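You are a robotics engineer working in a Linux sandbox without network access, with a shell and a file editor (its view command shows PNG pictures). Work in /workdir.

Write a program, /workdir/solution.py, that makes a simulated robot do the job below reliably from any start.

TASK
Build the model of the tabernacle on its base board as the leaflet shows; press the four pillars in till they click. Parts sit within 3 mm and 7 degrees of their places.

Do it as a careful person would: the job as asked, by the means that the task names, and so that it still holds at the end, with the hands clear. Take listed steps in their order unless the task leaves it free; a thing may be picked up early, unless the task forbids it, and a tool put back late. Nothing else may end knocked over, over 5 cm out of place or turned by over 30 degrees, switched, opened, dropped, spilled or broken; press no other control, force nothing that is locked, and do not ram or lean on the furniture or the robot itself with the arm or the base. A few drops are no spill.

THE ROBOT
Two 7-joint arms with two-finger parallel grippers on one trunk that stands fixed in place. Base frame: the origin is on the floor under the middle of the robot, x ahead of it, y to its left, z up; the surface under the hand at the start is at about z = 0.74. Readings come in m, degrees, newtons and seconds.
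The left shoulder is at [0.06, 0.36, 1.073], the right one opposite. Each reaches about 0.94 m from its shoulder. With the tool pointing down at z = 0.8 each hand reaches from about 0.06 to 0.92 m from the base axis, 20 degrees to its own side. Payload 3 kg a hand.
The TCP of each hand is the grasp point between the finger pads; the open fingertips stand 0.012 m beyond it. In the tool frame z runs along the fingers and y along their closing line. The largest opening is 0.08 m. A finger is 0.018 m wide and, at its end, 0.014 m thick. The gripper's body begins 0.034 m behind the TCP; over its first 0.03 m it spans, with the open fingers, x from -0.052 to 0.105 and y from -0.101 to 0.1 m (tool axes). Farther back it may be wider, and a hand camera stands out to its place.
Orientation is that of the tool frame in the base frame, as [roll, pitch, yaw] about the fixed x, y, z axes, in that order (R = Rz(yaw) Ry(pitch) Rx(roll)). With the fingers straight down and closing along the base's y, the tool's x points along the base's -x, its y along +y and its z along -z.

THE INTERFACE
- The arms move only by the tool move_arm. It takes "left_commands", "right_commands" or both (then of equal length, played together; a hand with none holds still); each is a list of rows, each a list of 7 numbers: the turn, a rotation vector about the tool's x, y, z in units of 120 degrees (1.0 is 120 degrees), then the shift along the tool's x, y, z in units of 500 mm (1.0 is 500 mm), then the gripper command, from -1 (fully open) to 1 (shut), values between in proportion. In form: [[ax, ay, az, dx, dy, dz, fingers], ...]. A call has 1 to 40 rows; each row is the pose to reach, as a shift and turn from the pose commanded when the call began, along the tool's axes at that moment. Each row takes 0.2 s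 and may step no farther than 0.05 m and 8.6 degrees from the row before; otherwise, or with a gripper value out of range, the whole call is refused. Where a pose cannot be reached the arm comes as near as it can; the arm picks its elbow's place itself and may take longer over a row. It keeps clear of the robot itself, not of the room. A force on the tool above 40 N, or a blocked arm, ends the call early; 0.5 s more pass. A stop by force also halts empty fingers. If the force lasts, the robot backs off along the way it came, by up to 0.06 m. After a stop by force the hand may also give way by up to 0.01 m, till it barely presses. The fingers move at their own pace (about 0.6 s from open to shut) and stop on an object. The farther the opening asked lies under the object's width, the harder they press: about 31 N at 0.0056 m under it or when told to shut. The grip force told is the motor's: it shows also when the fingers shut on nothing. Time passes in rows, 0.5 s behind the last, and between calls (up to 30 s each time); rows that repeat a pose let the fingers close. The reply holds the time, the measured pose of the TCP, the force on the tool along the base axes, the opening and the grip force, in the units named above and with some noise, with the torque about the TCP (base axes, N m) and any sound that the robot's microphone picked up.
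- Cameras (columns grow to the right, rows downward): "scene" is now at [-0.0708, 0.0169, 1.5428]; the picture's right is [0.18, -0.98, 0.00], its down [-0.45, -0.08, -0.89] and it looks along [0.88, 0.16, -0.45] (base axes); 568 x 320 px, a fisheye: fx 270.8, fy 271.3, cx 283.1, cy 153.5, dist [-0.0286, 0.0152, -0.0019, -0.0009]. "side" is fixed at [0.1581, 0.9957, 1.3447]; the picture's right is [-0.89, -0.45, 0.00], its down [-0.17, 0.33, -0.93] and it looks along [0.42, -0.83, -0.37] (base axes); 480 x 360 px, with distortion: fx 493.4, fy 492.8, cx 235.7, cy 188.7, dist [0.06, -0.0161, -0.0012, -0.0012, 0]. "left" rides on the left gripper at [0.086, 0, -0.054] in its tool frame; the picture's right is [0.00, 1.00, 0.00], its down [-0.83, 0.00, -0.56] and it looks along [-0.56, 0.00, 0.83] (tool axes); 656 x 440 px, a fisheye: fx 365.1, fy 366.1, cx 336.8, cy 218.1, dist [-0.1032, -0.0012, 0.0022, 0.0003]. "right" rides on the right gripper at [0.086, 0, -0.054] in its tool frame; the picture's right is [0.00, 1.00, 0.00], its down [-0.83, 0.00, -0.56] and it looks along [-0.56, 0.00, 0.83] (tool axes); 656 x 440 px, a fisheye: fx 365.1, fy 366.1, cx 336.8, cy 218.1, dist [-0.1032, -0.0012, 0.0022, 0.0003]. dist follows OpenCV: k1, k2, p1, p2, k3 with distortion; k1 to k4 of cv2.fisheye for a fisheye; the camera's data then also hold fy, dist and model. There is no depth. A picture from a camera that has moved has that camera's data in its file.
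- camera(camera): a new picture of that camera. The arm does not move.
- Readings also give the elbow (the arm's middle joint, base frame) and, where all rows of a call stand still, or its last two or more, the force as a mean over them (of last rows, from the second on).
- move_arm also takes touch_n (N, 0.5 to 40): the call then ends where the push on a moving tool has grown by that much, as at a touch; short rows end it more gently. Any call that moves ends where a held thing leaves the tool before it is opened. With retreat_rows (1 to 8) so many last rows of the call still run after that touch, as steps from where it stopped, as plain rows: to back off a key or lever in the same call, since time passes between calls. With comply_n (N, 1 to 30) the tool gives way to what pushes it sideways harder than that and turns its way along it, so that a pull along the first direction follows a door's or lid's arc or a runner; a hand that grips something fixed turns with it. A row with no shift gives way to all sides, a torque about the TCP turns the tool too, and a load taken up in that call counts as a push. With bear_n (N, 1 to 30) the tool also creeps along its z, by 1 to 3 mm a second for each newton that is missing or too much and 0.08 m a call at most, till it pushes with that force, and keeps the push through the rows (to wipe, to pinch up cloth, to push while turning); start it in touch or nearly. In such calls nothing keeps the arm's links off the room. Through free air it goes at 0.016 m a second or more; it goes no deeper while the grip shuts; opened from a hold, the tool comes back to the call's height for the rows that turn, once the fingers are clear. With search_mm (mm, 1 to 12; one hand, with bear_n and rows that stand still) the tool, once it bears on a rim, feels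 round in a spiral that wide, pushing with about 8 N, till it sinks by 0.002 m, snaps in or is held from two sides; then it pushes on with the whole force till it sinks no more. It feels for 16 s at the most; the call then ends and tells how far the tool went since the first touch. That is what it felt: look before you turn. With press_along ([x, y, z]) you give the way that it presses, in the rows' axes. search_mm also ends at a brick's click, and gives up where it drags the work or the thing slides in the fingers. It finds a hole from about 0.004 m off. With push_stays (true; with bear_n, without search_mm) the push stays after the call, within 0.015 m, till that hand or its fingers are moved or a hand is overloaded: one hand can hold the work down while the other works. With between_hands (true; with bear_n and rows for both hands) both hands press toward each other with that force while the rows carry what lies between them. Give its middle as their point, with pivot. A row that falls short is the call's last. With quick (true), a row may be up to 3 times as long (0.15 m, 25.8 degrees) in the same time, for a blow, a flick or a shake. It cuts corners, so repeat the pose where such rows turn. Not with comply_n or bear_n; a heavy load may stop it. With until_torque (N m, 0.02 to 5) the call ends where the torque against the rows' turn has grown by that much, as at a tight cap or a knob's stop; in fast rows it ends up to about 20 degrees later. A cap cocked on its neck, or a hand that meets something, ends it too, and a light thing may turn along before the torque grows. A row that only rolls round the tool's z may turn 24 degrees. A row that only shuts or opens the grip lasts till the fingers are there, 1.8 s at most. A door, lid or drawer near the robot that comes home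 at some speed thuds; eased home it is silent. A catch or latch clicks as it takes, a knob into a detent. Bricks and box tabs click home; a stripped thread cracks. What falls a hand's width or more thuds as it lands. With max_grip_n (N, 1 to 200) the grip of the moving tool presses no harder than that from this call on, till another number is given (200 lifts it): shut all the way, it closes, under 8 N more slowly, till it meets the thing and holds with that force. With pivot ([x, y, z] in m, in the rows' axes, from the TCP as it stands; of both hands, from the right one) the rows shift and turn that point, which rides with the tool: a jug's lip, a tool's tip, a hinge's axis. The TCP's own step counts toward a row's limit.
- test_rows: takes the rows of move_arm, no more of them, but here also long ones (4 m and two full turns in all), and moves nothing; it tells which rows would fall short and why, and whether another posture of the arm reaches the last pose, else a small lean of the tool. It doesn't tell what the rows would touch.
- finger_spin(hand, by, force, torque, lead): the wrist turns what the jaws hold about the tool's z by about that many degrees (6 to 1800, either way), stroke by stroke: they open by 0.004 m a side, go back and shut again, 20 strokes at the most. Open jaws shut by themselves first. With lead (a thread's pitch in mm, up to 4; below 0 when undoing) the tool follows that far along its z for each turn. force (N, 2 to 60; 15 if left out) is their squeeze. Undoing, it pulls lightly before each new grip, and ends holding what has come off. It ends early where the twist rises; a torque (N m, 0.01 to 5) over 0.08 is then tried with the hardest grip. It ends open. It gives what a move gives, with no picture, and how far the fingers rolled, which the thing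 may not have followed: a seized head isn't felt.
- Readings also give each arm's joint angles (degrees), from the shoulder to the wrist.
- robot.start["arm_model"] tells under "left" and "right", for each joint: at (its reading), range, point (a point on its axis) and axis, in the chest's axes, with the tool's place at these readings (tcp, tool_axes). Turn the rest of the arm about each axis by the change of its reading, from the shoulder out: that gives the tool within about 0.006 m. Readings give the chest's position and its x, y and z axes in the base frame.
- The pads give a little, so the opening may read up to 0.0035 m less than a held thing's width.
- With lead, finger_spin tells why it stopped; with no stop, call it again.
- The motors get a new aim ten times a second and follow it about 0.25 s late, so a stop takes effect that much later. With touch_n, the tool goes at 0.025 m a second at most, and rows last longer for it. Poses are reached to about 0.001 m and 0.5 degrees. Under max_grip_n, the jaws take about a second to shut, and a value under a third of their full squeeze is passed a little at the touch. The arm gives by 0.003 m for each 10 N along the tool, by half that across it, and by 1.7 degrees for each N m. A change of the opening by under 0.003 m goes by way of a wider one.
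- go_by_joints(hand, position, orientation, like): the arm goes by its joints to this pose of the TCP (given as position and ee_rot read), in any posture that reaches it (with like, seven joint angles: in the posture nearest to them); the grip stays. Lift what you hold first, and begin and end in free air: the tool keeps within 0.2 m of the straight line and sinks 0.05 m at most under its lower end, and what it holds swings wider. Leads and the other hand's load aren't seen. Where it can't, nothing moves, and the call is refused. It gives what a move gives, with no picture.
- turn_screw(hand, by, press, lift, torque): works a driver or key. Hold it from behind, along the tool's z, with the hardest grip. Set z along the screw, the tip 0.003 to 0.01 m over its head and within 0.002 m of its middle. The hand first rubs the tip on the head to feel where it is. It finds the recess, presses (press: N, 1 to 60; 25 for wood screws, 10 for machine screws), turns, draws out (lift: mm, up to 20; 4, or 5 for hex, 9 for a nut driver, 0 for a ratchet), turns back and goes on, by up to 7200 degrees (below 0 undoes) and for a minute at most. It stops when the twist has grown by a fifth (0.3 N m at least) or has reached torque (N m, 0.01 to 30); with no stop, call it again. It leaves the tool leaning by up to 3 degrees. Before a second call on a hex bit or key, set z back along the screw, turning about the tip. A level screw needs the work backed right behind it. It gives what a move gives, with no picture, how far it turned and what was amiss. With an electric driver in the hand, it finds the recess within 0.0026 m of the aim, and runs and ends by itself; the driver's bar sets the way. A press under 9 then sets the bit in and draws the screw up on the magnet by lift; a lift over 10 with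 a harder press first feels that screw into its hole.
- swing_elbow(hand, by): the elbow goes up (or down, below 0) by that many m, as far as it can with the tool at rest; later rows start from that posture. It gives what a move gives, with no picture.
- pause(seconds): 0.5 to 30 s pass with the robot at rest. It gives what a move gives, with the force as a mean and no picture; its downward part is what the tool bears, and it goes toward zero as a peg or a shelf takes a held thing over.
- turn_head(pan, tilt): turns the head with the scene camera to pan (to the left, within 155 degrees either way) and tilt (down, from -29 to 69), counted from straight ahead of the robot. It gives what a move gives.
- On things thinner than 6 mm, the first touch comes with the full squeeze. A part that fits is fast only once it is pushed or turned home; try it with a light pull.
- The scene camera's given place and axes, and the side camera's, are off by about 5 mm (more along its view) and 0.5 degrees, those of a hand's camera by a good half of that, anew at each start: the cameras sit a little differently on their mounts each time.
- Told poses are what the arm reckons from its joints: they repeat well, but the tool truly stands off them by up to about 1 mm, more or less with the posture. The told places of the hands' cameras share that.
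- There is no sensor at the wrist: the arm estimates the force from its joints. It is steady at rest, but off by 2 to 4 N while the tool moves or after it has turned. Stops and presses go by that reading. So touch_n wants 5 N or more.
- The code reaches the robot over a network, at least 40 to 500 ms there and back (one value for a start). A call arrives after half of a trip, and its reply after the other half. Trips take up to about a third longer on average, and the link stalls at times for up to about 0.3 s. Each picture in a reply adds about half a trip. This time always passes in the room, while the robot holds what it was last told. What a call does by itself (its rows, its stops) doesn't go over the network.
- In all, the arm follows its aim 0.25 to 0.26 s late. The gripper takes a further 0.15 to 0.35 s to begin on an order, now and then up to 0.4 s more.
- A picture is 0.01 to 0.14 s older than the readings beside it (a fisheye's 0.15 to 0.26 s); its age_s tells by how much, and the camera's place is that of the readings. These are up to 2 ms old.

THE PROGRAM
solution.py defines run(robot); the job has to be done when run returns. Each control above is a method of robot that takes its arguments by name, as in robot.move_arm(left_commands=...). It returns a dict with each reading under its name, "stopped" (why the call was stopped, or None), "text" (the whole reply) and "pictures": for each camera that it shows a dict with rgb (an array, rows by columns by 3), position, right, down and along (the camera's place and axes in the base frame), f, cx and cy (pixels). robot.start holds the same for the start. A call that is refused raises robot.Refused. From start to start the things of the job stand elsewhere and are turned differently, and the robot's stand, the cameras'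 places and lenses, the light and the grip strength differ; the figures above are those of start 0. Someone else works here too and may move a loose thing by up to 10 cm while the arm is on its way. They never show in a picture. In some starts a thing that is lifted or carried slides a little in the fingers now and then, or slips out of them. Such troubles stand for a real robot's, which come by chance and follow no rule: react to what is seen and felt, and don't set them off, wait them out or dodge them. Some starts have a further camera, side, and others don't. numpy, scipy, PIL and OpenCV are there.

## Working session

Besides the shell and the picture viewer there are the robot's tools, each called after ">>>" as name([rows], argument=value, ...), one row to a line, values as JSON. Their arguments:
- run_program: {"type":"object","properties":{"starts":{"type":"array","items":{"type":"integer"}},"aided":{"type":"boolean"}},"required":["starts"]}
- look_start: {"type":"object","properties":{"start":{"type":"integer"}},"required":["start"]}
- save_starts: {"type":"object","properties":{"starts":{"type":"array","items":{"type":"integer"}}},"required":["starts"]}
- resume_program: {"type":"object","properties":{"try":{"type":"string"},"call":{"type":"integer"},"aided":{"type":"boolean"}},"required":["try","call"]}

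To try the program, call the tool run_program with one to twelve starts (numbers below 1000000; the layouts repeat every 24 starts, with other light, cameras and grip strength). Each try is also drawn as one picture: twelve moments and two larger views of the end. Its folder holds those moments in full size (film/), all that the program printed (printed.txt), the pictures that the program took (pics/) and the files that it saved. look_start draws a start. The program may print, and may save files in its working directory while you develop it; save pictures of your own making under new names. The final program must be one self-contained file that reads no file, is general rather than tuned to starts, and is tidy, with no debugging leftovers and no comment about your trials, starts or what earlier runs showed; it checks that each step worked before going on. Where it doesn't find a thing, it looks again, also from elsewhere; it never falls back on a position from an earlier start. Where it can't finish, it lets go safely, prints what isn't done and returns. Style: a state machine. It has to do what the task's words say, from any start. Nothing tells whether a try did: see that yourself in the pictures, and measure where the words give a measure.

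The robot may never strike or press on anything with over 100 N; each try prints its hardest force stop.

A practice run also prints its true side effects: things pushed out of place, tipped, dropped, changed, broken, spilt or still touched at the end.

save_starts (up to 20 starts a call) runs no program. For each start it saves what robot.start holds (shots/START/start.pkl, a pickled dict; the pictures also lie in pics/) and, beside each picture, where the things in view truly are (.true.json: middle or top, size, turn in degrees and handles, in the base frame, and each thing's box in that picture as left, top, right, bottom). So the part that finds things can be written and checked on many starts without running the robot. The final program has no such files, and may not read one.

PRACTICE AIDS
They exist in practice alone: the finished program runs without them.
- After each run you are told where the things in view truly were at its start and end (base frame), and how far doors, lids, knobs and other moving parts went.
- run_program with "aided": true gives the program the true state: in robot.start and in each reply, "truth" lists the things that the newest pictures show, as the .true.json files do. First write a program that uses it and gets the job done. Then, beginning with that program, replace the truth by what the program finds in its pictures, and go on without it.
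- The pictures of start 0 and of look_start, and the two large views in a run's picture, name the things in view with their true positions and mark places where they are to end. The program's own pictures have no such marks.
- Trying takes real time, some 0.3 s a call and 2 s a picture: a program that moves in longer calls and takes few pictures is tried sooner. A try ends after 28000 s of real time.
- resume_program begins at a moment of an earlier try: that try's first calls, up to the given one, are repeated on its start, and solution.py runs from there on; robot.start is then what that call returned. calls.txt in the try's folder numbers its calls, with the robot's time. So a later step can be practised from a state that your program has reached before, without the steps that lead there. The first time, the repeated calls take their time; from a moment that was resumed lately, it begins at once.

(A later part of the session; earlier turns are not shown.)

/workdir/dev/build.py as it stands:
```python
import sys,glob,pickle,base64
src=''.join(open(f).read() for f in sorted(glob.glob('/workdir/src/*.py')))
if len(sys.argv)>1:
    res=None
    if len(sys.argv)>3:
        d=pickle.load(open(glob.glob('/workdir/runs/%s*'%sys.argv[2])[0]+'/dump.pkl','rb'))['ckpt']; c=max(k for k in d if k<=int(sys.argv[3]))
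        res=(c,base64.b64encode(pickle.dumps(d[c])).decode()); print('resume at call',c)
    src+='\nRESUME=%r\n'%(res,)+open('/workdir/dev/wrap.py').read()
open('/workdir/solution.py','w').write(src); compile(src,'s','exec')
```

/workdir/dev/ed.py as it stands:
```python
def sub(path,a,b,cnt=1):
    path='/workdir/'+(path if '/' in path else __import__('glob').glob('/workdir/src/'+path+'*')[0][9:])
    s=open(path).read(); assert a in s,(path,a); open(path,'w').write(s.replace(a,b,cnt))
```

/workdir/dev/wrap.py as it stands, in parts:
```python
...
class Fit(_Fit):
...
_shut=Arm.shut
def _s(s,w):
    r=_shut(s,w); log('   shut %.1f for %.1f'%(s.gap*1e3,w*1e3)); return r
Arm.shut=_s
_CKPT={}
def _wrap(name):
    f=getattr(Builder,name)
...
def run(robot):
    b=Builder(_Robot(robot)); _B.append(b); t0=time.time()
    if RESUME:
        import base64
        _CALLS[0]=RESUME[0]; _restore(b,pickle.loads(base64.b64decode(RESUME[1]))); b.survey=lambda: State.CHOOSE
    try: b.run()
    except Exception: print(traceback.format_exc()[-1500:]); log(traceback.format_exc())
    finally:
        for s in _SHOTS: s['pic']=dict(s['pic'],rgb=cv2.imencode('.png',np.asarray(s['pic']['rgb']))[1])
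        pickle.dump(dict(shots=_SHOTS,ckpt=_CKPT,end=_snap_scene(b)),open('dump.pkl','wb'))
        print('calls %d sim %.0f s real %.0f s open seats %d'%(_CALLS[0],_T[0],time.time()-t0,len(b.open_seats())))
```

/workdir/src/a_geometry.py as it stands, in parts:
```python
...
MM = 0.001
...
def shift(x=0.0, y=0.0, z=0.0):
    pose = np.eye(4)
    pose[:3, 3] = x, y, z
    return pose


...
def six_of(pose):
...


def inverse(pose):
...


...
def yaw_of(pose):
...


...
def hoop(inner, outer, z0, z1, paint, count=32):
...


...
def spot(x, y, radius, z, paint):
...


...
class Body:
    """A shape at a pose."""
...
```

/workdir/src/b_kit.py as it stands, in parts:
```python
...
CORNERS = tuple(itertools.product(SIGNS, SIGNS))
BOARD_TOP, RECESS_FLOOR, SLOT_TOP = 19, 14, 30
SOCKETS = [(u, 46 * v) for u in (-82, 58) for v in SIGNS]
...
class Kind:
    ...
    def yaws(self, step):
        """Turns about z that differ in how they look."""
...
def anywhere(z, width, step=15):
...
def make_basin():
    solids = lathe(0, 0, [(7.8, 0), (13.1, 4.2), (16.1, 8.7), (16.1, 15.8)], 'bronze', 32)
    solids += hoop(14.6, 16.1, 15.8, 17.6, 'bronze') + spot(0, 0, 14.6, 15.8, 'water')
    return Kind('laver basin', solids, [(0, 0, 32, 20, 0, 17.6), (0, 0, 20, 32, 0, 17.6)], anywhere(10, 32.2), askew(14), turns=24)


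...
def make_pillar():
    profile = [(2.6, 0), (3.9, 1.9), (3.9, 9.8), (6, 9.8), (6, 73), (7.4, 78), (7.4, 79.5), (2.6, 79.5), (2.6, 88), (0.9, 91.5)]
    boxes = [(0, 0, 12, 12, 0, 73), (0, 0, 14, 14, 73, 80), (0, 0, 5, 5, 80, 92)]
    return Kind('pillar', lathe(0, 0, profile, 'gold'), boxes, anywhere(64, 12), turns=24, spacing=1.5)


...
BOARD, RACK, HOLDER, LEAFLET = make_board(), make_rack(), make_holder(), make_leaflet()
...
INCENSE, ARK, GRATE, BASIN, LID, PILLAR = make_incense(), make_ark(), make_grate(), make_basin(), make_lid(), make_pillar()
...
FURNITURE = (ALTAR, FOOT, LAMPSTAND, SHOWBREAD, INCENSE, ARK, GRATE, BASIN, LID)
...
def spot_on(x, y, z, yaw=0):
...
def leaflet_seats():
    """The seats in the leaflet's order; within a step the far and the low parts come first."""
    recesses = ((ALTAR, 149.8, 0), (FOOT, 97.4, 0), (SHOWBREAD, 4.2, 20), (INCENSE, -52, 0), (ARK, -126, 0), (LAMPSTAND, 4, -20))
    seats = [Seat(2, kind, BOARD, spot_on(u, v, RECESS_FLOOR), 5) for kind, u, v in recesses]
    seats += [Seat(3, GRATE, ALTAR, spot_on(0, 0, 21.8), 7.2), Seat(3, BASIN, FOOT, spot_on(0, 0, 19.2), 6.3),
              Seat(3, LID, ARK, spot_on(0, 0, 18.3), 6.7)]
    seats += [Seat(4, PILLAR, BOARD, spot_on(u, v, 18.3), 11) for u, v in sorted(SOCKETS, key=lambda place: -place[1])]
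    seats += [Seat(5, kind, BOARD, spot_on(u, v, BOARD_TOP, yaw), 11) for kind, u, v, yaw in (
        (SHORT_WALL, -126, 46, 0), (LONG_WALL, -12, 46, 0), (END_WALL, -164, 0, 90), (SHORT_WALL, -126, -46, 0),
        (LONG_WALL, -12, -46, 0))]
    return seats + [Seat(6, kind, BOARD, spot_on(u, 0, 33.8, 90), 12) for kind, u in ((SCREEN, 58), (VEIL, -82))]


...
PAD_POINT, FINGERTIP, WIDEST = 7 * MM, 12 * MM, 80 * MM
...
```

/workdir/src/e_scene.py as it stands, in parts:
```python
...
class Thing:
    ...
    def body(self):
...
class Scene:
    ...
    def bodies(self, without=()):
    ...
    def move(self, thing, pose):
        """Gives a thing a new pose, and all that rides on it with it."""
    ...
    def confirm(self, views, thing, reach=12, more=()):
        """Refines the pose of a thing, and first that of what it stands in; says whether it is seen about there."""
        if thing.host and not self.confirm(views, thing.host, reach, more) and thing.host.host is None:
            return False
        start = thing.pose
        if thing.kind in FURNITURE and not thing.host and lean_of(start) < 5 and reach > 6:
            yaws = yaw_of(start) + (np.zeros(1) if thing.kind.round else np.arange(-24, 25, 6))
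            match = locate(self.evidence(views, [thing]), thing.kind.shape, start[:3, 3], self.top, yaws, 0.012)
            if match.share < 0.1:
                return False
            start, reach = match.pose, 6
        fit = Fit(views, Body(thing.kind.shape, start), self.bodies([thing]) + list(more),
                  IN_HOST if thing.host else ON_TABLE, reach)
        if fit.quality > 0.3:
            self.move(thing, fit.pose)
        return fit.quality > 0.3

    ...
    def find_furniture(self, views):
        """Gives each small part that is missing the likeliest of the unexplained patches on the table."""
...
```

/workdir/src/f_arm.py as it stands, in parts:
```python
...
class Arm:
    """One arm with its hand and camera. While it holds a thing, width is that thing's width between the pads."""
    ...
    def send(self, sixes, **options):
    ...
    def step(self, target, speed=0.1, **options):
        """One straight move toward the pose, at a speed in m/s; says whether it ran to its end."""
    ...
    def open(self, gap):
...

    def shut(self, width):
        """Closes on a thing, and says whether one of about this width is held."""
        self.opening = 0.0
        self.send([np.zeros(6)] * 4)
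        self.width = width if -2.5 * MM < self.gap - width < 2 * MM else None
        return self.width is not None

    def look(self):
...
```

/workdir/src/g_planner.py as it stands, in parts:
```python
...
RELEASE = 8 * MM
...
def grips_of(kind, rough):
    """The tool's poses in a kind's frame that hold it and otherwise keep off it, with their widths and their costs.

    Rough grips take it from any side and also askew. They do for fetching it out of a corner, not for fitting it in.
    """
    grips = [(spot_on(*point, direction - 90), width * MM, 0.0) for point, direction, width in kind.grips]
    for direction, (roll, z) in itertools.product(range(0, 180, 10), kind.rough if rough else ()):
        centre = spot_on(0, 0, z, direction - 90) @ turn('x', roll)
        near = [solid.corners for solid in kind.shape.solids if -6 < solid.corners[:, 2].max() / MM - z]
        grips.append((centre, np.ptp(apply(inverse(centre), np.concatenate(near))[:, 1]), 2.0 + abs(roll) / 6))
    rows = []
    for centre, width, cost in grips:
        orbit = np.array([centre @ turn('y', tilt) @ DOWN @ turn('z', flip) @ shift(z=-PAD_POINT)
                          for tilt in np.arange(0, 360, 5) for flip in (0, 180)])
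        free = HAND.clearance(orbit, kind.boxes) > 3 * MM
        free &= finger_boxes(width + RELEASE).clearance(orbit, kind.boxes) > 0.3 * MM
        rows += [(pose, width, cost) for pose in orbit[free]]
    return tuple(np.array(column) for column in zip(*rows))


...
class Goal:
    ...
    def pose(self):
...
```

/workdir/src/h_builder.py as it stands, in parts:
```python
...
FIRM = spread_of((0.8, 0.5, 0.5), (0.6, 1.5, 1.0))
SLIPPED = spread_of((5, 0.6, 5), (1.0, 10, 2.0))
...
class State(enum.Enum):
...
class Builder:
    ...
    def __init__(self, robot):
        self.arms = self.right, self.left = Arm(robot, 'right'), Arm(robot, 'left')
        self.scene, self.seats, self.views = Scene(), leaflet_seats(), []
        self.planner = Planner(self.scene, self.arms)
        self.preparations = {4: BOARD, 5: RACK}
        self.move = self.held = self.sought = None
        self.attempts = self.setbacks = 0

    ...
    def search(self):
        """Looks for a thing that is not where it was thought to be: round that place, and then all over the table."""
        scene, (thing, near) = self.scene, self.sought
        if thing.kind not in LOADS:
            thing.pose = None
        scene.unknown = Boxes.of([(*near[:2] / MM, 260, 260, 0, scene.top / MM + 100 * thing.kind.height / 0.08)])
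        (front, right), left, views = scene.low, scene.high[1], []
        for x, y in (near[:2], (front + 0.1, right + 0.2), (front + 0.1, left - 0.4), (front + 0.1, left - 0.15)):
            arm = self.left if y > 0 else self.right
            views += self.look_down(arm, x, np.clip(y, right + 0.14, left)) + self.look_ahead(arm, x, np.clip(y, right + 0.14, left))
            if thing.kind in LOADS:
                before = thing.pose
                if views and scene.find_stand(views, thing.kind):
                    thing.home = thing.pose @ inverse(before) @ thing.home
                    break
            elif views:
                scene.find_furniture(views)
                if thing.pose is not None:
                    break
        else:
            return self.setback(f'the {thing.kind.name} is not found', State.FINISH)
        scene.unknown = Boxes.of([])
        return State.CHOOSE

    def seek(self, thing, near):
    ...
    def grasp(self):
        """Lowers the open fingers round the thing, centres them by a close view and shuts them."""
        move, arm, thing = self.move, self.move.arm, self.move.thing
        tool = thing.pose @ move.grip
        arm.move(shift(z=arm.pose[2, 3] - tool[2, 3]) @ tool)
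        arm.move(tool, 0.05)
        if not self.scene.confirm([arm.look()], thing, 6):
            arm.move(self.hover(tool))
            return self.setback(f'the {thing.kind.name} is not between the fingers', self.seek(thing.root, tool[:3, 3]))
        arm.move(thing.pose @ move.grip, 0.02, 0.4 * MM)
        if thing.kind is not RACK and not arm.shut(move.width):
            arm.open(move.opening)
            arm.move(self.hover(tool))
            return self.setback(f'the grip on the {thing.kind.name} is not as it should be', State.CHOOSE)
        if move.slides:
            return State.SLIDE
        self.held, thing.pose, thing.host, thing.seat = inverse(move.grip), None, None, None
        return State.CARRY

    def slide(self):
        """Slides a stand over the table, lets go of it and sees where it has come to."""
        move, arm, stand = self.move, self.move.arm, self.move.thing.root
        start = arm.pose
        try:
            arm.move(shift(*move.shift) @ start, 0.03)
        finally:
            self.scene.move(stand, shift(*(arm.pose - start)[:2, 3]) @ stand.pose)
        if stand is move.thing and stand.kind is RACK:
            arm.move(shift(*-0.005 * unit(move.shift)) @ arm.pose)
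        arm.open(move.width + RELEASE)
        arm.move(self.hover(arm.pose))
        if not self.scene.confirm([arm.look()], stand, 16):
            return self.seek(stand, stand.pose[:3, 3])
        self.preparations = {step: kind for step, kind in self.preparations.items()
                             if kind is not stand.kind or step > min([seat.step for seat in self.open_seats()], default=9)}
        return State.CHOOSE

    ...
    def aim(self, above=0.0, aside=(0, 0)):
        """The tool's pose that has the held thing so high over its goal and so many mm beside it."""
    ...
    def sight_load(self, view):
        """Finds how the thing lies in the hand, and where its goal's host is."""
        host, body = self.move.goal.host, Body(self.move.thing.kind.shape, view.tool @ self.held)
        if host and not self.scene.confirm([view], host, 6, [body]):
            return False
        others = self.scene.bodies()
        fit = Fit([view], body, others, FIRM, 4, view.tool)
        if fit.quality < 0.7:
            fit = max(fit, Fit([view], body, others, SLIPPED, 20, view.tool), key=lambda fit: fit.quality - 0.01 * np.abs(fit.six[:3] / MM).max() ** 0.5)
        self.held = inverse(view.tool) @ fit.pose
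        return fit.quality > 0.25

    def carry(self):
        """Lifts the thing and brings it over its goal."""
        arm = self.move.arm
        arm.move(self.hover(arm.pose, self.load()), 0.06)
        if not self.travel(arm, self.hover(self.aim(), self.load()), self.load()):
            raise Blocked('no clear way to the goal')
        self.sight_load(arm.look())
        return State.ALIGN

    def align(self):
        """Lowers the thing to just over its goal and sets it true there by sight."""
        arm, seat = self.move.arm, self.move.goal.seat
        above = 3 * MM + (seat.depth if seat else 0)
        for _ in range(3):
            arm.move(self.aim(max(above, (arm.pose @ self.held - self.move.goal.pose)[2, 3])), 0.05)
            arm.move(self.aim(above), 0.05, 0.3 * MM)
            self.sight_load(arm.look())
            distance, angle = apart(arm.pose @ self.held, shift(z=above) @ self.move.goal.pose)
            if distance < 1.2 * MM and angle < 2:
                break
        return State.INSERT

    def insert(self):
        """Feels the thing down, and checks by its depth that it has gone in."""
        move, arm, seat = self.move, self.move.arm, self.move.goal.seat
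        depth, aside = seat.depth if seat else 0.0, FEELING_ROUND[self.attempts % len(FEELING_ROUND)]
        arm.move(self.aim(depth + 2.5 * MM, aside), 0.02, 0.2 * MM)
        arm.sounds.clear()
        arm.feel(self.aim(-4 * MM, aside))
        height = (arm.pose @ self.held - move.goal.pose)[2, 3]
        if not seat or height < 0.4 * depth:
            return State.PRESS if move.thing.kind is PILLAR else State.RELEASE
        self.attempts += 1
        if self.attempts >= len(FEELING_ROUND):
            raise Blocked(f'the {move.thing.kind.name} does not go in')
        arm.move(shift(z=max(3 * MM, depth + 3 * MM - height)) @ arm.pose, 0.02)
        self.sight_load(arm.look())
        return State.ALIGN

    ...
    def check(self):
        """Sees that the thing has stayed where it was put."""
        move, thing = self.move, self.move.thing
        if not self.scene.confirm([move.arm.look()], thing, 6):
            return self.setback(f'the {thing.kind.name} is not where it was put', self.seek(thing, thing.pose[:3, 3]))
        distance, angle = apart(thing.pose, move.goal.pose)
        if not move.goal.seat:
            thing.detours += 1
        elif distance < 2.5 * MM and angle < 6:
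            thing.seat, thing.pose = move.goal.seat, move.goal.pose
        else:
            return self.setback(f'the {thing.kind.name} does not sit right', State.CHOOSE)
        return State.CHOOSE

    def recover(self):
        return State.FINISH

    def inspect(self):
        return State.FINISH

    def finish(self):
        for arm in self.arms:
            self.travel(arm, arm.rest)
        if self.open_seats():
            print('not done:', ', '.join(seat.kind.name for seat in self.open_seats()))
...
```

```bash
cd /workdir; export OMP_NUM_THREADS=1 OPENBLAS_NUM_THREADS=1
python3 - <<'E'
import sys; sys.path.insert(0,'dev')
from ed import sub
sub('b',"(16.1, 15.8)]","(16.1, 16)]"); sub('b',"hoop(14.6, 16.1, 15.8, 17.6, 'bronze') + spot(0, 0, 14.6, 15.8, 'water')","hoop(14.6, 16.1, 16, 17.6, 'bronze') + spot(0, 0, 14.6, 16, 'water')")
sub('b',"= 19, 14, 30","= 19, 15, 30")
sub('b',"spot_on(u, v, RECESS_FLOOR), 5)","spot_on(u, v, RECESS_FLOOR), 4)")
sub('b',"anywhere(64, 12)","anywhere(64, 14)")
sub('g',"2.0 + abs(roll) / 6","4.0 + abs(roll) / 6")
sub('f',"""    def shut(self, width):
        \"\"\"Closes on a thing, and says whether one of about this width is held.\"\"\"
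        self.opening = 0.0
        self.send([np.zeros(6)] * 4)
        self.width = width if -2.5 * MM < self.gap - width < 2 * MM else None
""","""    def shut(self, least, most):
        \"\"\"Closes on a thing, and says whether one of a width in this range is held.\"\"\"
        self.opening = 0.0
        self.send([np.zeros(6)] * 4)
        self.width = self.gap if max(least - 3 * MM, 1.5 * MM) < self.gap < most + 2 * MM else None
""")
sub('dev/wrap.py',"""def _s(s,w):
    r=_shut(s,w)""","""def _s(s,l,w):
    r=_shut(s,l,w)""")
sub('dev/wrap.py',"""_CKPT={}
""","""_step=Arm.step
def _st(s,target,*a,**k):
    d0=six_of(inverse(target)@s.pose); r=_step(s,target,*a,**k); d=six_of(inverse(target)@s.pose)
    if r and not k: _STEPS.append((_CALLS[0],d0,d))
    return r
Arm.step=_st; _STEPS=[]
_CKPT={}
""")
sub('dev/wrap.py',"ckpt=_CKPT,","ckpt=_CKPT,steps=_STEPS,")
sub('h',"""        if thing.kind is not RACK and not arm.shut(move.width):
""","""        if thing.kind is not RACK and not arm.shut(move.width if move.goal.seat else 0, move.width):
""")
sub('h',"""        self.held, thing.pose, thing.host, thing.seat = inverse(move.grip), None, None, None
""","""        self.held = self.taken = inverse(move.grip)
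        thing.pose = thing.host = thing.seat = None
""")
sub('h',"self.move = self.held = self.sought = None","self.move = self.held = self.taken = self.sought = None")
sub('h',"""        others = self.scene.bodies()
        fit = Fit([view], body, others, FIRM, 4, view.tool)
        if fit.quality < 0.7:
            fit = max(fit, Fit([view], body, others, SLIPPED, 20, view.tool), key=lambda fit: fit.quality - 0.01 * np.abs(fit.six[:3] / MM).max() ** 0.5)
        self.held = inverse(view.tool) @ fit.pose
""","""        others, body = self.scene.bodies(), Body(body.shape, view.tool @ self.taken)
        fit = Fit([view], body, others, FIRM, 5, view.tool)
        if fit.quality < 0.7:
            slipped = Fit([view], body, others, SLIPPED, 20, view.tool)
            if slipped.quality > fit.quality + 0.12:
                fit, self.taken = slipped, inverse(view.tool) @ slipped.pose
        self.held = inverse(view.tool) @ fit.pose
""")
sub('h',"""        self.sight_load(arm.look())
        return State.ALIGN

    def align""","""        if not self.move.goal.seat:
            return State.INSERT
        self.sight_load(arm.look())
        return State.ALIGN

    def align""")
sub('h',"""        arm, seat = self.move.arm, self.move.goal.seat
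        above = 3 * MM + (seat.depth if seat else 0)
""","""        arm, above = self.move.arm, 3 * MM + self.move.goal.seat.depth
""")
sub('h',"""        arm.move(self.aim(depth + 2.5 * MM, aside), 0.02, 0.2 * MM)
""","""        arm.move(self.aim(depth + (2.5 if seat else 7) * MM, aside), 0.03, 0.25 * MM if seat else 2 * MM)
""")
sub('h',"""        if not seat or height < 0.4 * depth:
            return State.PRESS if move.thing.kind is PILLAR else State.RELEASE
""","""        if move.thing.kind is PILLAR and height < depth - 2.2 * MM:
            return State.PRESS
        if not seat or height < 0.45 * depth:
            return State.RELEASE
""")
sub('h',"""        arm.move(shift(z=max(3 * MM, depth + 3 * MM - height)) @ arm.pose, 0.02)
        self.sight_load(arm.look())
""","""        arm.move(shift(z=max(3 * MM, depth + 3 * MM - height)) @ arm.pose, 0.02)
""")
sub('h',"""        arm.open(move.width + RELEASE)
        thing.pose,""","""        arm.open(move.width + RELEASE)
        thing.pose,""")
sub('h',"""        if not self.scene.confirm([move.arm.look()], thing, 6):""","""        if not self.scene.confirm([move.arm.look()], thing, 6 if move.goal.seat else 12):""")
sub('h',"angle < 6:","angle < 5:")
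sub('h',"""    def recover(self):
        return State.FINISH
""","""    def recover(self):
        arm, thing = self.move.arm, self.move.thing
        if arm.width:
            return State.FINISH
        near = arm.pose[:3, 3]
        arm.step(shift(z=0.06) @ arm.pose)
        arm.open(WIDEST)
        self.held = None
        return self.seek(thing if thing.pose is None else thing.root, near)
""")
sub('h',"""            elif views:
                scene.find_furniture(views)
""","""            elif views and thing.kind in FURNITURE:
                scene.find_furniture(views)
""")
sub('e',"yaws = yaw_of(start) + (np.zeros(1) if thing.kind.round else np.arange(-24, 25, 6))","yaws = yaw_of(start) + thing.kind.yaws(15 if thing.kind.round else 9) - (0 if thing.kind.round else 180 / thing.kind.turns)")
sub('e',"fit.quality > 0.3:\n            self.move(thing, fit.pose)\n        return fit.quality > 0.3","fit.quality > 0.25:\n            self.move(thing, fit.pose)\n        return fit.quality > 0.25")
E
python3 dev/build.py dev
```

```text
(no output)
```

>>> run_program(starts=[1,2,4,11,12,15], aided=true)

```text
start 1: the program ran to its end; ended at 610 s after 470 calls; force stops 0; side effects: tb pillar1 is still touched; picture: runs/018_start1/film.png
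truly, at the start (base frame, m): model base board middle [0.755, -0.158, 0.755], turned -90.0 degrees; model ark middle [0.623, -0.406, 0.752], turned 69.0 degrees; winged ark lid middle [0.629, -0.221, 0.753], turned 68.0 degrees; incense altar middle [0.624, -0.089, 0.757], turned -25.0 degrees; showbread table middle [0.816, -0.473, 0.756], turned 0.0 degrees; seven-branched lampstand middle [0.559, -0.164, 0.764], turned 136.0 degrees; laver foot middle [0.607, 0.053, 0.753], turned -48.0 degrees; laver basin middle [0.573, -0.538, 0.749], turned 21.0 degrees; bronze altar middle [0.742, -0.488, 0.757], turned 162.0 degrees; fire grate middle [0.769, -0.41, 0.754], turned -142.0 degrees; end wall panel middle [0.738, 0.125, 0.783], turned -98.0 degrees; short wall panel middle [0.668, 0.134, 0.783], turned -98.0 degrees; short wall panel middle [0.772, 0.12, 0.783], turned -98.0 degrees; long wall panel middle [0.703, 0.129, 0.783], turned -98.0 degrees; long wall panel middle [0.807, 0.115, 0.783], turned -98.0 degrees; purple veil panel middle [0.842, 0.111, 0.78], turned -98.0 degrees
truly, at the end (base frame, m): model base board middle [0.755, -0.158, 0.755], turned -90.0 degrees; model ark middle [0.755, -0.032, 0.767], turned 90.0 degrees; winged ark lid middle [0.755, -0.032, 0.786], turned 89.0 degrees; incense altar middle [0.755, -0.106, 0.772], turned 0.0 degrees; showbread table middle [0.775, -0.162, 0.771], turned 90.0 degrees; seven-branched lampstand middle [0.735, -0.162, 0.779], turned 90.0 degrees; laver foot middle [0.755, -0.255, 0.768], turned -46.0 degrees; laver basin middle [0.755, -0.254, 0.784], turned 5.0 degrees; bronze altar middle [0.755, -0.307, 0.772], turned 180.0 degrees; fire grate middle [0.756, -0.307, 0.792], turned 180.0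 degrees; end wall panel middle [0.738, 0.125, 0.783], turned -98.0 degrees; short wall panel middle [0.668, 0.134, 0.783], turned -98.0 degrees; short wall panel middle [0.772, 0.12, 0.783], turned -98.0 degrees; long wall panel middle [0.703, 0.129, 0.783], turned -98.0 degrees; long wall panel middle [0.807, 0.115, 0.783], turned -98.0 degrees; purple veil panel middle [0.842, 0.111, 0.78], turned -98.0 degrees
[116] the laver foot is not where it was
[469] a move ended early: no clear way to the goal
not done: pillar, pillar, pillar, pillar, short wall, long wall, end wall, short wall, long wall, red screen, purple veil
calls 470 sim 610 s real 523 s open seats 11

start 2: the program ran to its end; ended at 636 s after 514 calls; force stops 0; side effects: tb pillar3 is still touched; picture: runs/018_start2/film.png
truly, at the start (base frame, m): model base board middle [0.798, -0.198, 0.755], turned -89.0 degrees; model ark middle [0.621, -0.156, 0.752], turned 151.0 degrees; winged ark lid middle [0.657, -0.102, 0.753], turned 94.0 degrees; incense altar middle [0.669, -0.306, 0.757], turned -87.0 degrees; showbread table middle [0.627, -0.258, 0.756], turned -177.0 degrees; seven-branched lampstand middle [0.682, -0.037, 0.764], turned 55.0 degrees; laver foot middle [0.625, -0.012, 0.753], turned 116.0 degrees; laver basin middle [0.805, -0.58, 0.749], turned -13.0 degrees; bronze altar middle [0.796, -0.472, 0.757], turned 134.0 degrees; fire grate middle [0.676, -0.532, 0.754], turned -80.0 degrees; end wall panel middle [0.731, 0.081, 0.783], turned -83.0 degrees; short wall panel middle [0.662, 0.073, 0.783], turned -83.0 degrees; short wall panel middle [0.766, 0.085, 0.783], turned -83.0 degrees; long wall panel middle [0.697, 0.077, 0.783], turned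 -83.0 degrees; long wall panel middle [0.801, 0.089, 0.783], turned -83.0 degrees; purple veil panel middle [0.836, 0.093, 0.78], turned -83.0 degrees
truly, at the end (base frame, m): model base board middle [0.798, -0.197, 0.755], turned -89.0 degrees; model ark middle [0.795, -0.072, 0.767], turned -89.0 degrees; winged ark lid middle [0.795, -0.072, 0.786], turned 91.0 degrees; incense altar middle [0.797, -0.145, 0.772], turned 1.0 degrees; showbread table middle [0.818, -0.201, 0.771], turned -89.0 degrees; seven-branched lampstand middle [0.779, -0.202, 0.779], turned 91.0 degrees; laver foot middle [0.801, -0.295, 0.768], turned 164.0 degrees; laver basin middle [0.801, -0.295, 0.784], turned 5.0 degrees; bronze altar middle [0.802, -0.346, 0.772], turned 92.0 degrees; fire grate middle [0.803, -0.346, 0.792], turned -88.0 degrees; end wall panel middle [0.731, 0.081, 0.783], turned -83.0 degrees; short wall panel middle [0.662, 0.073, 0.783], turned -83.0 degrees; short wall panel middle [0.766, 0.085, 0.783], turned -83.0 degrees; long wall panel middle [0.697, 0.077, 0.783], turned -83.0 degrees; long wall panel middle [0.801, 0.089, 0.783], turned -83.0 degrees; purple veil panel middle [0.836, 0.093, 0.78], turned -83.0 degrees
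[513] a move ended early: no clear way to the goal
not done: pillar, pillar, short wall, long wall, end wall, short wall, long wall, red screen, purple veil
calls 514 sim 636 s real 569 s open seats 9

start 4: the program ran to its end; ended at 1034 s after 826 calls; force stops 0; side effects: tb short0 is still touched; picture: runs/018_start4/film.png
truly, at the start (base frame, m): model base board middle [0.756, -0.157, 0.755], turned -87.0 degrees; model ark middle [0.623, -0.259, 0.752], turned 168.0 degrees; winged ark lid middle [0.603, -0.118, 0.753], turned 15.0 degrees; incense altar middle [0.611, -0.163, 0.757], turned 75.0 degrees; showbread table middle [0.628, -0.008, 0.756], turned 56.0 degrees; seven-branched lampstand middle [0.705, -0.427, 0.764], turned -96.0 degrees; laver foot middle [0.545, 0.126, 0.753], turned 84.0 degrees; laver basin middle [0.842, -0.535, 0.749], turned -110.0 degrees; bronze altar middle [0.804, -0.385, 0.757], turned -13.0 degrees; fire grate middle [0.79, -0.523, 0.754], turned -98.0 degrees; end wall panel middle [0.677, 0.138, 0.783], turned -93.0 degrees; short wall panel middle [0.607, 0.142, 0.783], turned -93.0 degrees; short wall panel middle [0.712, 0.136, 0.783], turned -93.0 degrees; long wall panel middle [0.642, 0.14, 0.783], turned -93.0 degrees; long wall panel middle [0.747, 0.134, 0.783], turned -93.0 degrees; purple veil panel middle [0.782, 0.132, 0.78], turned -93.0 degrees
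truly, at the end (base frame, m): model base board middle [0.756, -0.156, 0.755], turned -87.0 degrees; model ark middle [0.75, -0.03, 0.767], turned 93.0 degrees; winged ark lid middle [0.75, -0.03, 0.786], turned 93.0 degrees; incense altar middle [0.754, -0.105, 0.772], turned 93.0 degrees; showbread table middle [0.776, -0.159, 0.771], turned -87.0 degrees; seven-branched lampstand middle [0.736, -0.162, 0.779], turned -87.0 degrees; laver foot middle [0.76, -0.253, 0.768], turned 40.0 degrees; laver basin middle [0.761, -0.253, 0.784], turned -134.0 degrees; bronze altar middle [0.763, -0.305, 0.772], turned 3.0 degrees; fire grate middle [0.763, -0.305, 0.792], turned -87.0 degrees; end wall panel middle [0.648, 0.14, 0.783], turned -93.0 degrees; short wall panel middle [0.408, -0.35, 1.037], turned 180.0 degrees; short wall panel middle [0.683, 0.138, 0.783], turned -93.0 degrees; long wall panel middle [0.613, 0.141, 0.783], turned -93.0 degrees; long wall panel middle [0.718, 0.135, 0.783], turned -93.0 degrees; purple veil panel middle [0.753, 0.133, 0.78], turned -93.0 degrees
[159] the showbread table is not where it was
[824] a move ended early: the short wall does not go in
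not done: short wall, long wall, end wall, short wall, long wall, red screen, purple veil
calls 826 sim 1034 s real 871 s open seats 7

start 11: the program ran to its end; ended at 719 s after 350 calls; force stops 0; side effects: none; picture: runs/018_start11/film.png
truly, at the start (base frame, m): model base board middle [0.734, -0.116, 0.755], turned -92.0 degrees; model ark middle [0.597, 0.063, 0.752], turned -138.0 degrees; winged ark lid middle [0.702, -0.462, 0.753], turned 64.0 degrees; incense altar middle [0.597, -0.263, 0.757], turned 143.0 degrees; showbread table middle [0.753, -0.371, 0.756], turned 61.0 degrees; seven-branched lampstand middle [0.58, -0.072, 0.764], turned 157.0 degrees; laver foot middle [0.563, 0.207, 0.753], turned -90.0 degrees; laver basin middle [0.878, -0.461, 0.749], turned -15.0 degrees; bronze altar middle [0.801, -0.454, 0.757], turned -65.0 degrees; fire grate middle [0.595, -0.161, 0.754], turned 50.0 degrees; end wall panel middle [0.699, 0.186, 0.783], turned -90.0 degrees; short wall panel middle [0.629, 0.185, 0.783], turned -90.0 degrees; short wall panel middle [0.734, 0.186, 0.783], turned -90.0 degrees; long wall panel middle [0.664, 0.186, 0.783], turned -90.0 degrees; long wall panel middle [0.769, 0.186, 0.783], turned -90.0 degrees; purple veil panel middle [0.804, 0.186, 0.78], turned -90.0 degrees
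truly, at the end (base frame, m): model base board middle [0.734, -0.116, 0.755], turned -92.0 degrees; model ark middle [0.738, 0.01, 0.767], turned -92.0 degrees; winged ark lid middle [0.702, -0.462, 0.753], turned 64.0 degrees; incense altar middle [0.736, -0.064, 0.772], turned 178.0 degrees; showbread table middle [0.754, -0.12, 0.771], turned 88.0 degrees; seven-branched lampstand middle [0.714, -0.119, 0.779], turned 87.0 degrees; laver foot middle [0.731, -0.148, 0.773], turned -166.0 degrees; laver basin middle [0.878, -0.461, 0.749], turned -15.0 degrees; bronze altar middle [0.729, -0.265, 0.772], turned -92.0 degrees; fire grate middle [0.595, -0.161, 0.754], turned 50.0 degrees; end wall panel middle [0.699, 0.186, 0.783], turned -90.0 degrees; short wall panel middle [0.629, 0.185, 0.783], turned -90.0 degrees; short wall panel middle [0.734, 0.186, 0.783], turned -90.0 degrees; long wall panel middle [0.664, 0.186, 0.783], turned -90.0 degrees; long wall panel middle [0.769, 0.186, 0.783], turned -90.0 degrees; purple veil panel middle [0.804, 0.186, 0.78], turned -90.0 degrees
[124] the laver foot left the hand
[257] the ark is not where it was
[349] no way is found to fit the laver foot
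not done: laver foot, fire grate, laver basin, ark lid, pillar, pillar, pillar, pillar, short wall, long wall, end wall, short wall, long wall, red screen, purple veil
calls 350 sim 719 s real 860 s open seats 15

start 12: the program ran to its end; ended at 957 s after 817 calls; force stops 0; side effects: tb short0 is still touched; picture: runs/018_start12/film.png
truly, at the start (base frame, m): model base board middle [0.744, -0.128, 0.755], turned -85.0 degrees; model ark middle [0.568, 0.087, 0.752], turned -70.0 degrees; winged ark lid middle [0.766, -0.421, 0.753], turned 134.0 degrees; incense altar middle [0.559, -0.097, 0.757], turned 55.0 degrees; showbread table middle [0.545, -0.029, 0.756], turned 8.0 degrees; seven-branched lampstand middle [0.835, -0.405, 0.764], turned 169.0 degrees; laver foot middle [0.584, 0.222, 0.753], turned 20.0 degrees; laver basin middle [0.815, -0.473, 0.749], turned 166.0 degrees; bronze altar middle [0.587, -0.203, 0.757], turned 141.0 degrees; fire grate middle [0.619, -0.401, 0.754], turned 71.0 degrees; end wall panel middle [0.719, 0.142, 0.783], turned -84.0 degrees; short wall panel middle [0.649, 0.135, 0.783], turned -84.0 degrees; short wall panel middle [0.754, 0.146, 0.783], turned -84.0 degrees; long wall panel middle [0.684, 0.139, 0.783], turned -84.0 degrees; long wall panel middle [0.789, 0.15, 0.783], turned -84.0 degrees; purple veil panel middle [0.823, 0.153, 0.78], turned -84.0 degrees
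truly, at the end (base frame, m): model base board middle [0.743, -0.128, 0.755], turned -85.0 degrees; model ark middle [0.732, -0.002, 0.767], turned -85.0 degrees; winged ark lid middle [0.733, -0.002, 0.786], turned 95.0 degrees; incense altar middle [0.739, -0.076, 0.772], turned 95.0 degrees; showbread table middle [0.764, -0.13, 0.771], turned 95.0 degrees; seven-branched lampstand middle [0.724, -0.133, 0.779], turned 95.0 degrees; laver foot middle [0.752, -0.224, 0.768], turned 10.0 degrees; laver basin middle [0.752, -0.224, 0.784], turned 172.0 degrees; bronze altar middle [0.757, -0.276, 0.772], turned -175.0 degrees; fire grate middle [0.757, -0.276, 0.792], turned 96.0 degrees; end wall panel middle [0.649, 0.135, 0.783], turned -84.0 degrees; short wall panel middle [0.4, 0.351, 1.037], turned 0.0 degrees; short wall panel middle [0.684, 0.139, 0.783], turned -84.0 degrees; long wall panel middle [0.614, 0.131, 0.783], turned -84.0 degrees; long wall panel middle [0.718, 0.142, 0.783], turned -84.0 degrees; purple veil panel middle [0.753, 0.146, 0.78], turned -84.0 degrees
[566] the pillar has not clicked
[816] a move ended early: the short wall does not go in
not done: short wall, long wall, end wall, short wall, long wall, red screen, purple veil
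calls 817 sim 957 s real 879 s open seats 7

start 15: the program ran to its end; ended at 704 s after 548 calls; force stops 0; side effects: tb pillar2 is still touched; picture: runs/018_start15/film.png
truly, at the start (base frame, m): model base board middle [0.76, -0.167, 0.755], turned -90.0 degrees; model ark middle [0.612, -0.133, 0.752], turned 93.0 degrees; winged ark lid middle [0.564, -0.229, 0.753], turned 142.0 degrees; incense altar middle [0.584, -0.277, 0.757], turned -140.0 degrees; showbread table middle [0.576, -0.35, 0.756], turned 100.0 degrees; seven-branched lampstand middle [0.55, -0.116, 0.764], turned 50.0 degrees; laver foot middle [0.643, 0.001, 0.753], turned 175.0 degrees; laver basin middle [0.632, -0.298, 0.749], turned -100.0 degrees; bronze altar middle [0.597, -0.457, 0.757], turned 104.0 degrees; fire grate middle [0.628, -0.191, 0.754], turned -53.0 degrees; end wall panel middle [0.67, 0.105, 0.783], turned -93.0 degrees; short wall panel middle [0.6, 0.108, 0.783], turned -93.0 degrees; short wall panel middle [0.705, 0.103, 0.783], turned -93.0 degrees; long wall panel middle [0.635, 0.107, 0.783], turned -93.0 degrees; long wall panel middle [0.74, 0.102, 0.783], turned -93.0 degrees; purple veil panel middle [0.775, 0.1, 0.78], turned -93.0 degrees
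truly, at the end (base frame, m): model base board middle [0.759, -0.167, 0.755], turned -90.0 degrees; model ark middle [0.759, -0.041, 0.767], turned 90.0 degrees; winged ark lid middle [0.759, -0.041, 0.786], turned 91.0 degrees; incense altar middle [0.759, -0.115, 0.772], turned 180.0 degrees; showbread table middle [0.779, -0.171, 0.771], turned 90.0 degrees; seven-branched lampstand middle [0.739, -0.171, 0.779], turned 90.0 degrees; laver foot middle [0.76, -0.264, 0.768], turned 173.0 degrees; laver basin middle [0.76, -0.264, 0.784], turned -104.0 degrees; bronze altar middle [0.76, -0.317, 0.772], turned 0.0 degrees; fire grate middle [0.76, -0.316, 0.792], turned -180.0 degrees; end wall panel middle [0.67, 0.105, 0.783], turned -93.0 degrees; short wall panel middle [0.6, 0.108, 0.783], turned -93.0 degrees; short wall panel middle [0.705, 0.103, 0.783], turned -93.0 degrees; long wall panel middle [0.635, 0.107, 0.783], turned -93.0 degrees; long wall panel middle [0.74, 0.102, 0.783], turned -93.0 degrees; purple veil panel middle [0.775, 0.1, 0.78], turned -93.0 degrees
[226] the ark is not where it was
[547] a move ended early: no clear way to the goal
not done: pillar, short wall, long wall, end wall, short wall, long wall, red screen, purple veil
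calls 548 sim 704 s real 613 s open seats 8
```

```bash
cd /workdir; for s in 1 2 4 11 12 15; do echo "== $s"; python3 dev/lg.py 018_start$s/ 2>/dev/null || python3 dev/lg.py 018_start$s; done | cut -c1-330
```

```text
== 1

72 right bronze altar seat cost 0.1 slant 0 [0.3 0 0.7]
109 right laver foot seat cost 1.4 slant 5 [0.3 0.5 0.3]
146 right showbread table seat cost 0.0 slant 0 [0.1 -0.3 0.8]
183 right incense altar seat cost 0.0 slant 0 [0.4 -0.1 0.1]
220 right ark seat cost 0.8 slant 10 !!SETBACK the ark is not where it was SEARCH226
232 right ark seat cost 0.2 slant 5 [0.4 0.4 -0.5]
275 right lampstand seat cost 0.0 slant 0 [0.7 -0.7 -0.2]
310 right fire grate seat cost 0.8 slant 0 [0.5 0.2 1.6]
344 right laver basin seat cost 0.1 slant 0 [1.1 -0.2 0.4]
388 right ark lid seat cost 0.6 slant 0 [0.1 -0.1 0.6]
425 right pillar seat cost 0.2 slant 10 <call 453 touch heard: snap> [0.6 0.1 -0.4]
459 right pillar seat cost 0.0 slant 0 <call 490 heard: snap> [1.7 -0.4 -1.5]
495 right pillar seat cost 0.0 slant 0 <call 525 touch heard: snap> [0.3 0.8 -0.2]
531 right pillar seat cost 0.0 slant 0 !!SETBACK a move ended early: no clear way to the goal RECOVER547
== 2

75 right bronze altar seat cost 0.0 slant 0 [0 0.5 -0.1]
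112 right laver foot seat cost 1.3 slant 5 [0.6 1.3 -0.5]
149 right showbread table seat cost 0.2 slant 5 [0.9 0.1 0.1]
185 right incense altar seat cost 0.1 slant 5 [0.1 -0.1 0.4]
224 right ark seat cost 1.1 slant 10 [0.4 0.4 2.9] [0.1 0.8 -0.1]
283 right lampstand seat cost 0.2 slant 5 [0.3 0.3 0.3]
319 right fire grate seat cost 3.2 slant 10 [0.4 -0.2 1.1]
354 right laver basin seat cost 0.8 slant 10 [0.6 0.2 0.4]
391 right ark lid seat cost 0.6 slant 10 [1.6 -0.4 0.2]
427 right pillar seat cost 0.7 slant 15 [-0.1 -0.2 5.4] <call 460 touch heard: snap> [-0.1 0.2 -1.9]
466 right pillar seat cost 0.2 slant 10 <call 498 heard: snap> [0 -0.3 -2.5]
502 right pillar seat cost 0.0 slant 0 !!SETBACK a move ended early: no clear way to the goal RECOVER513
== 4

76 right bronze altar seat cost 0.3 slant 0 [0.8 0.5 0.2]
112 right laver foot seat cost 1.7 slant 10 [0.4 0.2 0.1]
155 right showbread table seat cost 0.6 slant 5 !!SETBACK the showbread table is not where it was SEARCH159
165 right showbread table seat cost 3.8 slant 5 [0.3 -0.5 3.1] [0.2 -0.4 -0.2]
214 right incense altar seat cost 0.0 slant 0 [0.5 0.5 -0.4]
250 right ark seat cost 1.6 slant 10 [1.3 0.3 0.7]
282 right lampstand ASIDE cost 6.5 slant 0 [0.4 -0.1 0]
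307 right lampstand seat cost 0.0 slant 0 [0.3 -0.2 0.3]
342 right fire grate seat cost 0.9 slant 0 [0.7 -0.4 1.2]
374 right laver basin seat cost 2.2 slant 15 [-0.4 -0.3 0.1]
409 right ark lid seat cost 0.5 slant 5 [0.6 0.6 -0.3]
454 right pillar seat cost 0.2 slant 10 <call 485 touch heard: snap> [1.1 0.9 -0.2]
491 right pillar seat cost 0.0 slant 0 <call 522 touch heard: snap> [1.4 -0.3 -0.2]
528 right pillar seat cost 0.0 slant 0 <call 559 touch heard: snap> [-0.3 -0.2 -0.6]
564 right pillar seat cost 0.0 slant 0 <call 593 heard: snap> [1. -0.4 -0.7]
598 left short wall SLIDE cost 2.9 slant 0
617 right short wall seat cost 3.2 slant 6 [0 -0.2 5.4] [-0.4 0.6 5.2] [0.8 0.7 5.3] [-0.6 -0.1 5.7] [0.2 0 5.6] [0 0.8 5.7] [0.5 -0.1 13.] [-0.8 0.4 5.4] [0.3 1.1 5.4] [-0.4 -1.3 13.2] !!SETBACK a move ended early: the short wall does not go in RECOVER824 <call 826 go_by_joints heard: pop>
== 11

73 right bronze altar seat cost 0.0 slant 0 [0.1 0.4 0.7]
108 right laver foot seat cost 1.5 slant 0 <call 124 go_by_joints stopped (right hand): the held thing left the tool; the commanded pose is now the measured> !!SETBACK the laver foot left the hand RECOVER124 <call 125 stopped in row 1 (right hand): the held thing left the tool; the commanded pose i> SEARCH126
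132 right showbread table seat cost 0.0 slant 0 [-0.1 0.2 3.4] [-0.3 -0.2 3.] [0.5 -0.1 4.3] [-0.4 0.3 -0.1]
215 right incense altar seat cost 0.1 slant 5 [0.1 -0.1 -0.3]
252 left ark seat cost 0.1 slant 5 !!SETBACK the ark is not where it was SEARCH257
263 left ark seat cost 0.2 slant 0 [0.4 0.6 0.2]
313 right lampstand seat cost 0.0 slant 0 [0.2 0.7 0.4] !!SETBACK no way is found to fit the laver foot
== 12

74 right bronze altar seat cost 0.0 slant 0 [0.4 0.7 0.8]
112 right laver foot seat cost 1.8 slant 5 [0.2 0.7 3.2] [-0.3 1.3 3.1] [0.3 0.3 3.9] [-0.3 1.3 0]
194 right showbread table seat cost 0.1 slant 0 [0.7 0 0.1]
230 right incense altar seat cost 0.0 slant 0 [1.1 0.2 -0.4]
266 right ark seat cost 2.1 slant 0 [0.9 0.4 0]
303 right lampstand seat cost 0.7 slant 15 [0.6 -0.1 0.4]
339 right fire grate seat cost 2.2 slant 10 [0.3 0.5 0.1]
373 right laver basin seat cost 0.3 slant 0 [0.7 0.6 0.5]
411 right ark lid seat cost 0.6 slant 0 [0.9 0.6 0.1]
449 right pillar seat cost 0.2 slant 10 <call 487 touch heard: snap> [0.9 0.7 -0.7]
493 right pillar seat cost 0.0 slant 0 <call 524 heard: snap> [1.1 0 -0.8]
529 right pillar seat cost 0.0 slant 0 [0.1 -0.7 6.5] [1.8 0.6 5.7] [3.7 3. 4.5] [5.8 5.2 3.7] !!SETBACK the pillar has not clicked [0.5 2. 3.6] <call 580 heard: snap> [0.1 1.8 -3.9]
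585 right pillar seat cost 0.0 slant 0 [-0.5 0.1 5.7] <call 617 heard: snap> [-0.9 0 -1.4]
622 left short wall SLIDE cost 3.0 slant 0
640 left short wall seat cost 1.8 slant 13 [0.2 1.2 11.1] [0 1.4 11.] [1.1 0.4 11.5] [-0.5 0.9 11.3] [0.3 1.7 10.6] [1.2 -1.4 13.9] [1.7 -0.4 14.] [-1.3 0.3 14.1] [0.2 2.1 13.7] [0.4 -1.9 13.9] !!SETBACK a move ended early: the short wall does not go in RECOVER816
== 15

72 right bronze altar seat cost 0.1 slant 0 [0.3 0 0.7]
109 right laver foot seat cost 1.4 slant 5 [0.3 0.5 0.3]
146 right showbread table seat cost 0.0 slant 0 [0.1 -0.3 0.8]
183 right incense altar seat cost 0.0 slant 0 [0.4 -0.1 0.1]
220 right ark seat cost 0.8 slant 10 !!SETBACK the ark is not where it was SEARCH226
232 right ark seat cost 0.2 slant 5 [0.4 0.4 -0.5]
275 right lampstand seat cost 0.0 slant 0 [0.7 -0.7 -0.2]
310 right fire grate seat cost 0.8 slant 0 [0.5 0.2 1.6]
344 right laver basin seat cost 0.1 slant 0 [1.1 -0.2 0.4]
388 right ark lid seat cost 0.6 slant 0 [0.1 -0.1 0.6]
425 right pillar seat cost 0.2 slant 10 <call 453 touch heard: snap> [0.6 0.1 -0.4]
459 right pillar seat cost 0.0 slant 0 <call 490 heard: snap> [1.7 -0.4 -1.5]
495 right pillar seat cost 0.0 slant 0 <call 525 touch heard: snap> [0.3 0.8 -0.2]
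531 right pillar seat cost 0.0 slant 0 !!SETBACK a move ended early: no clear way to the goal RECOVER547
```

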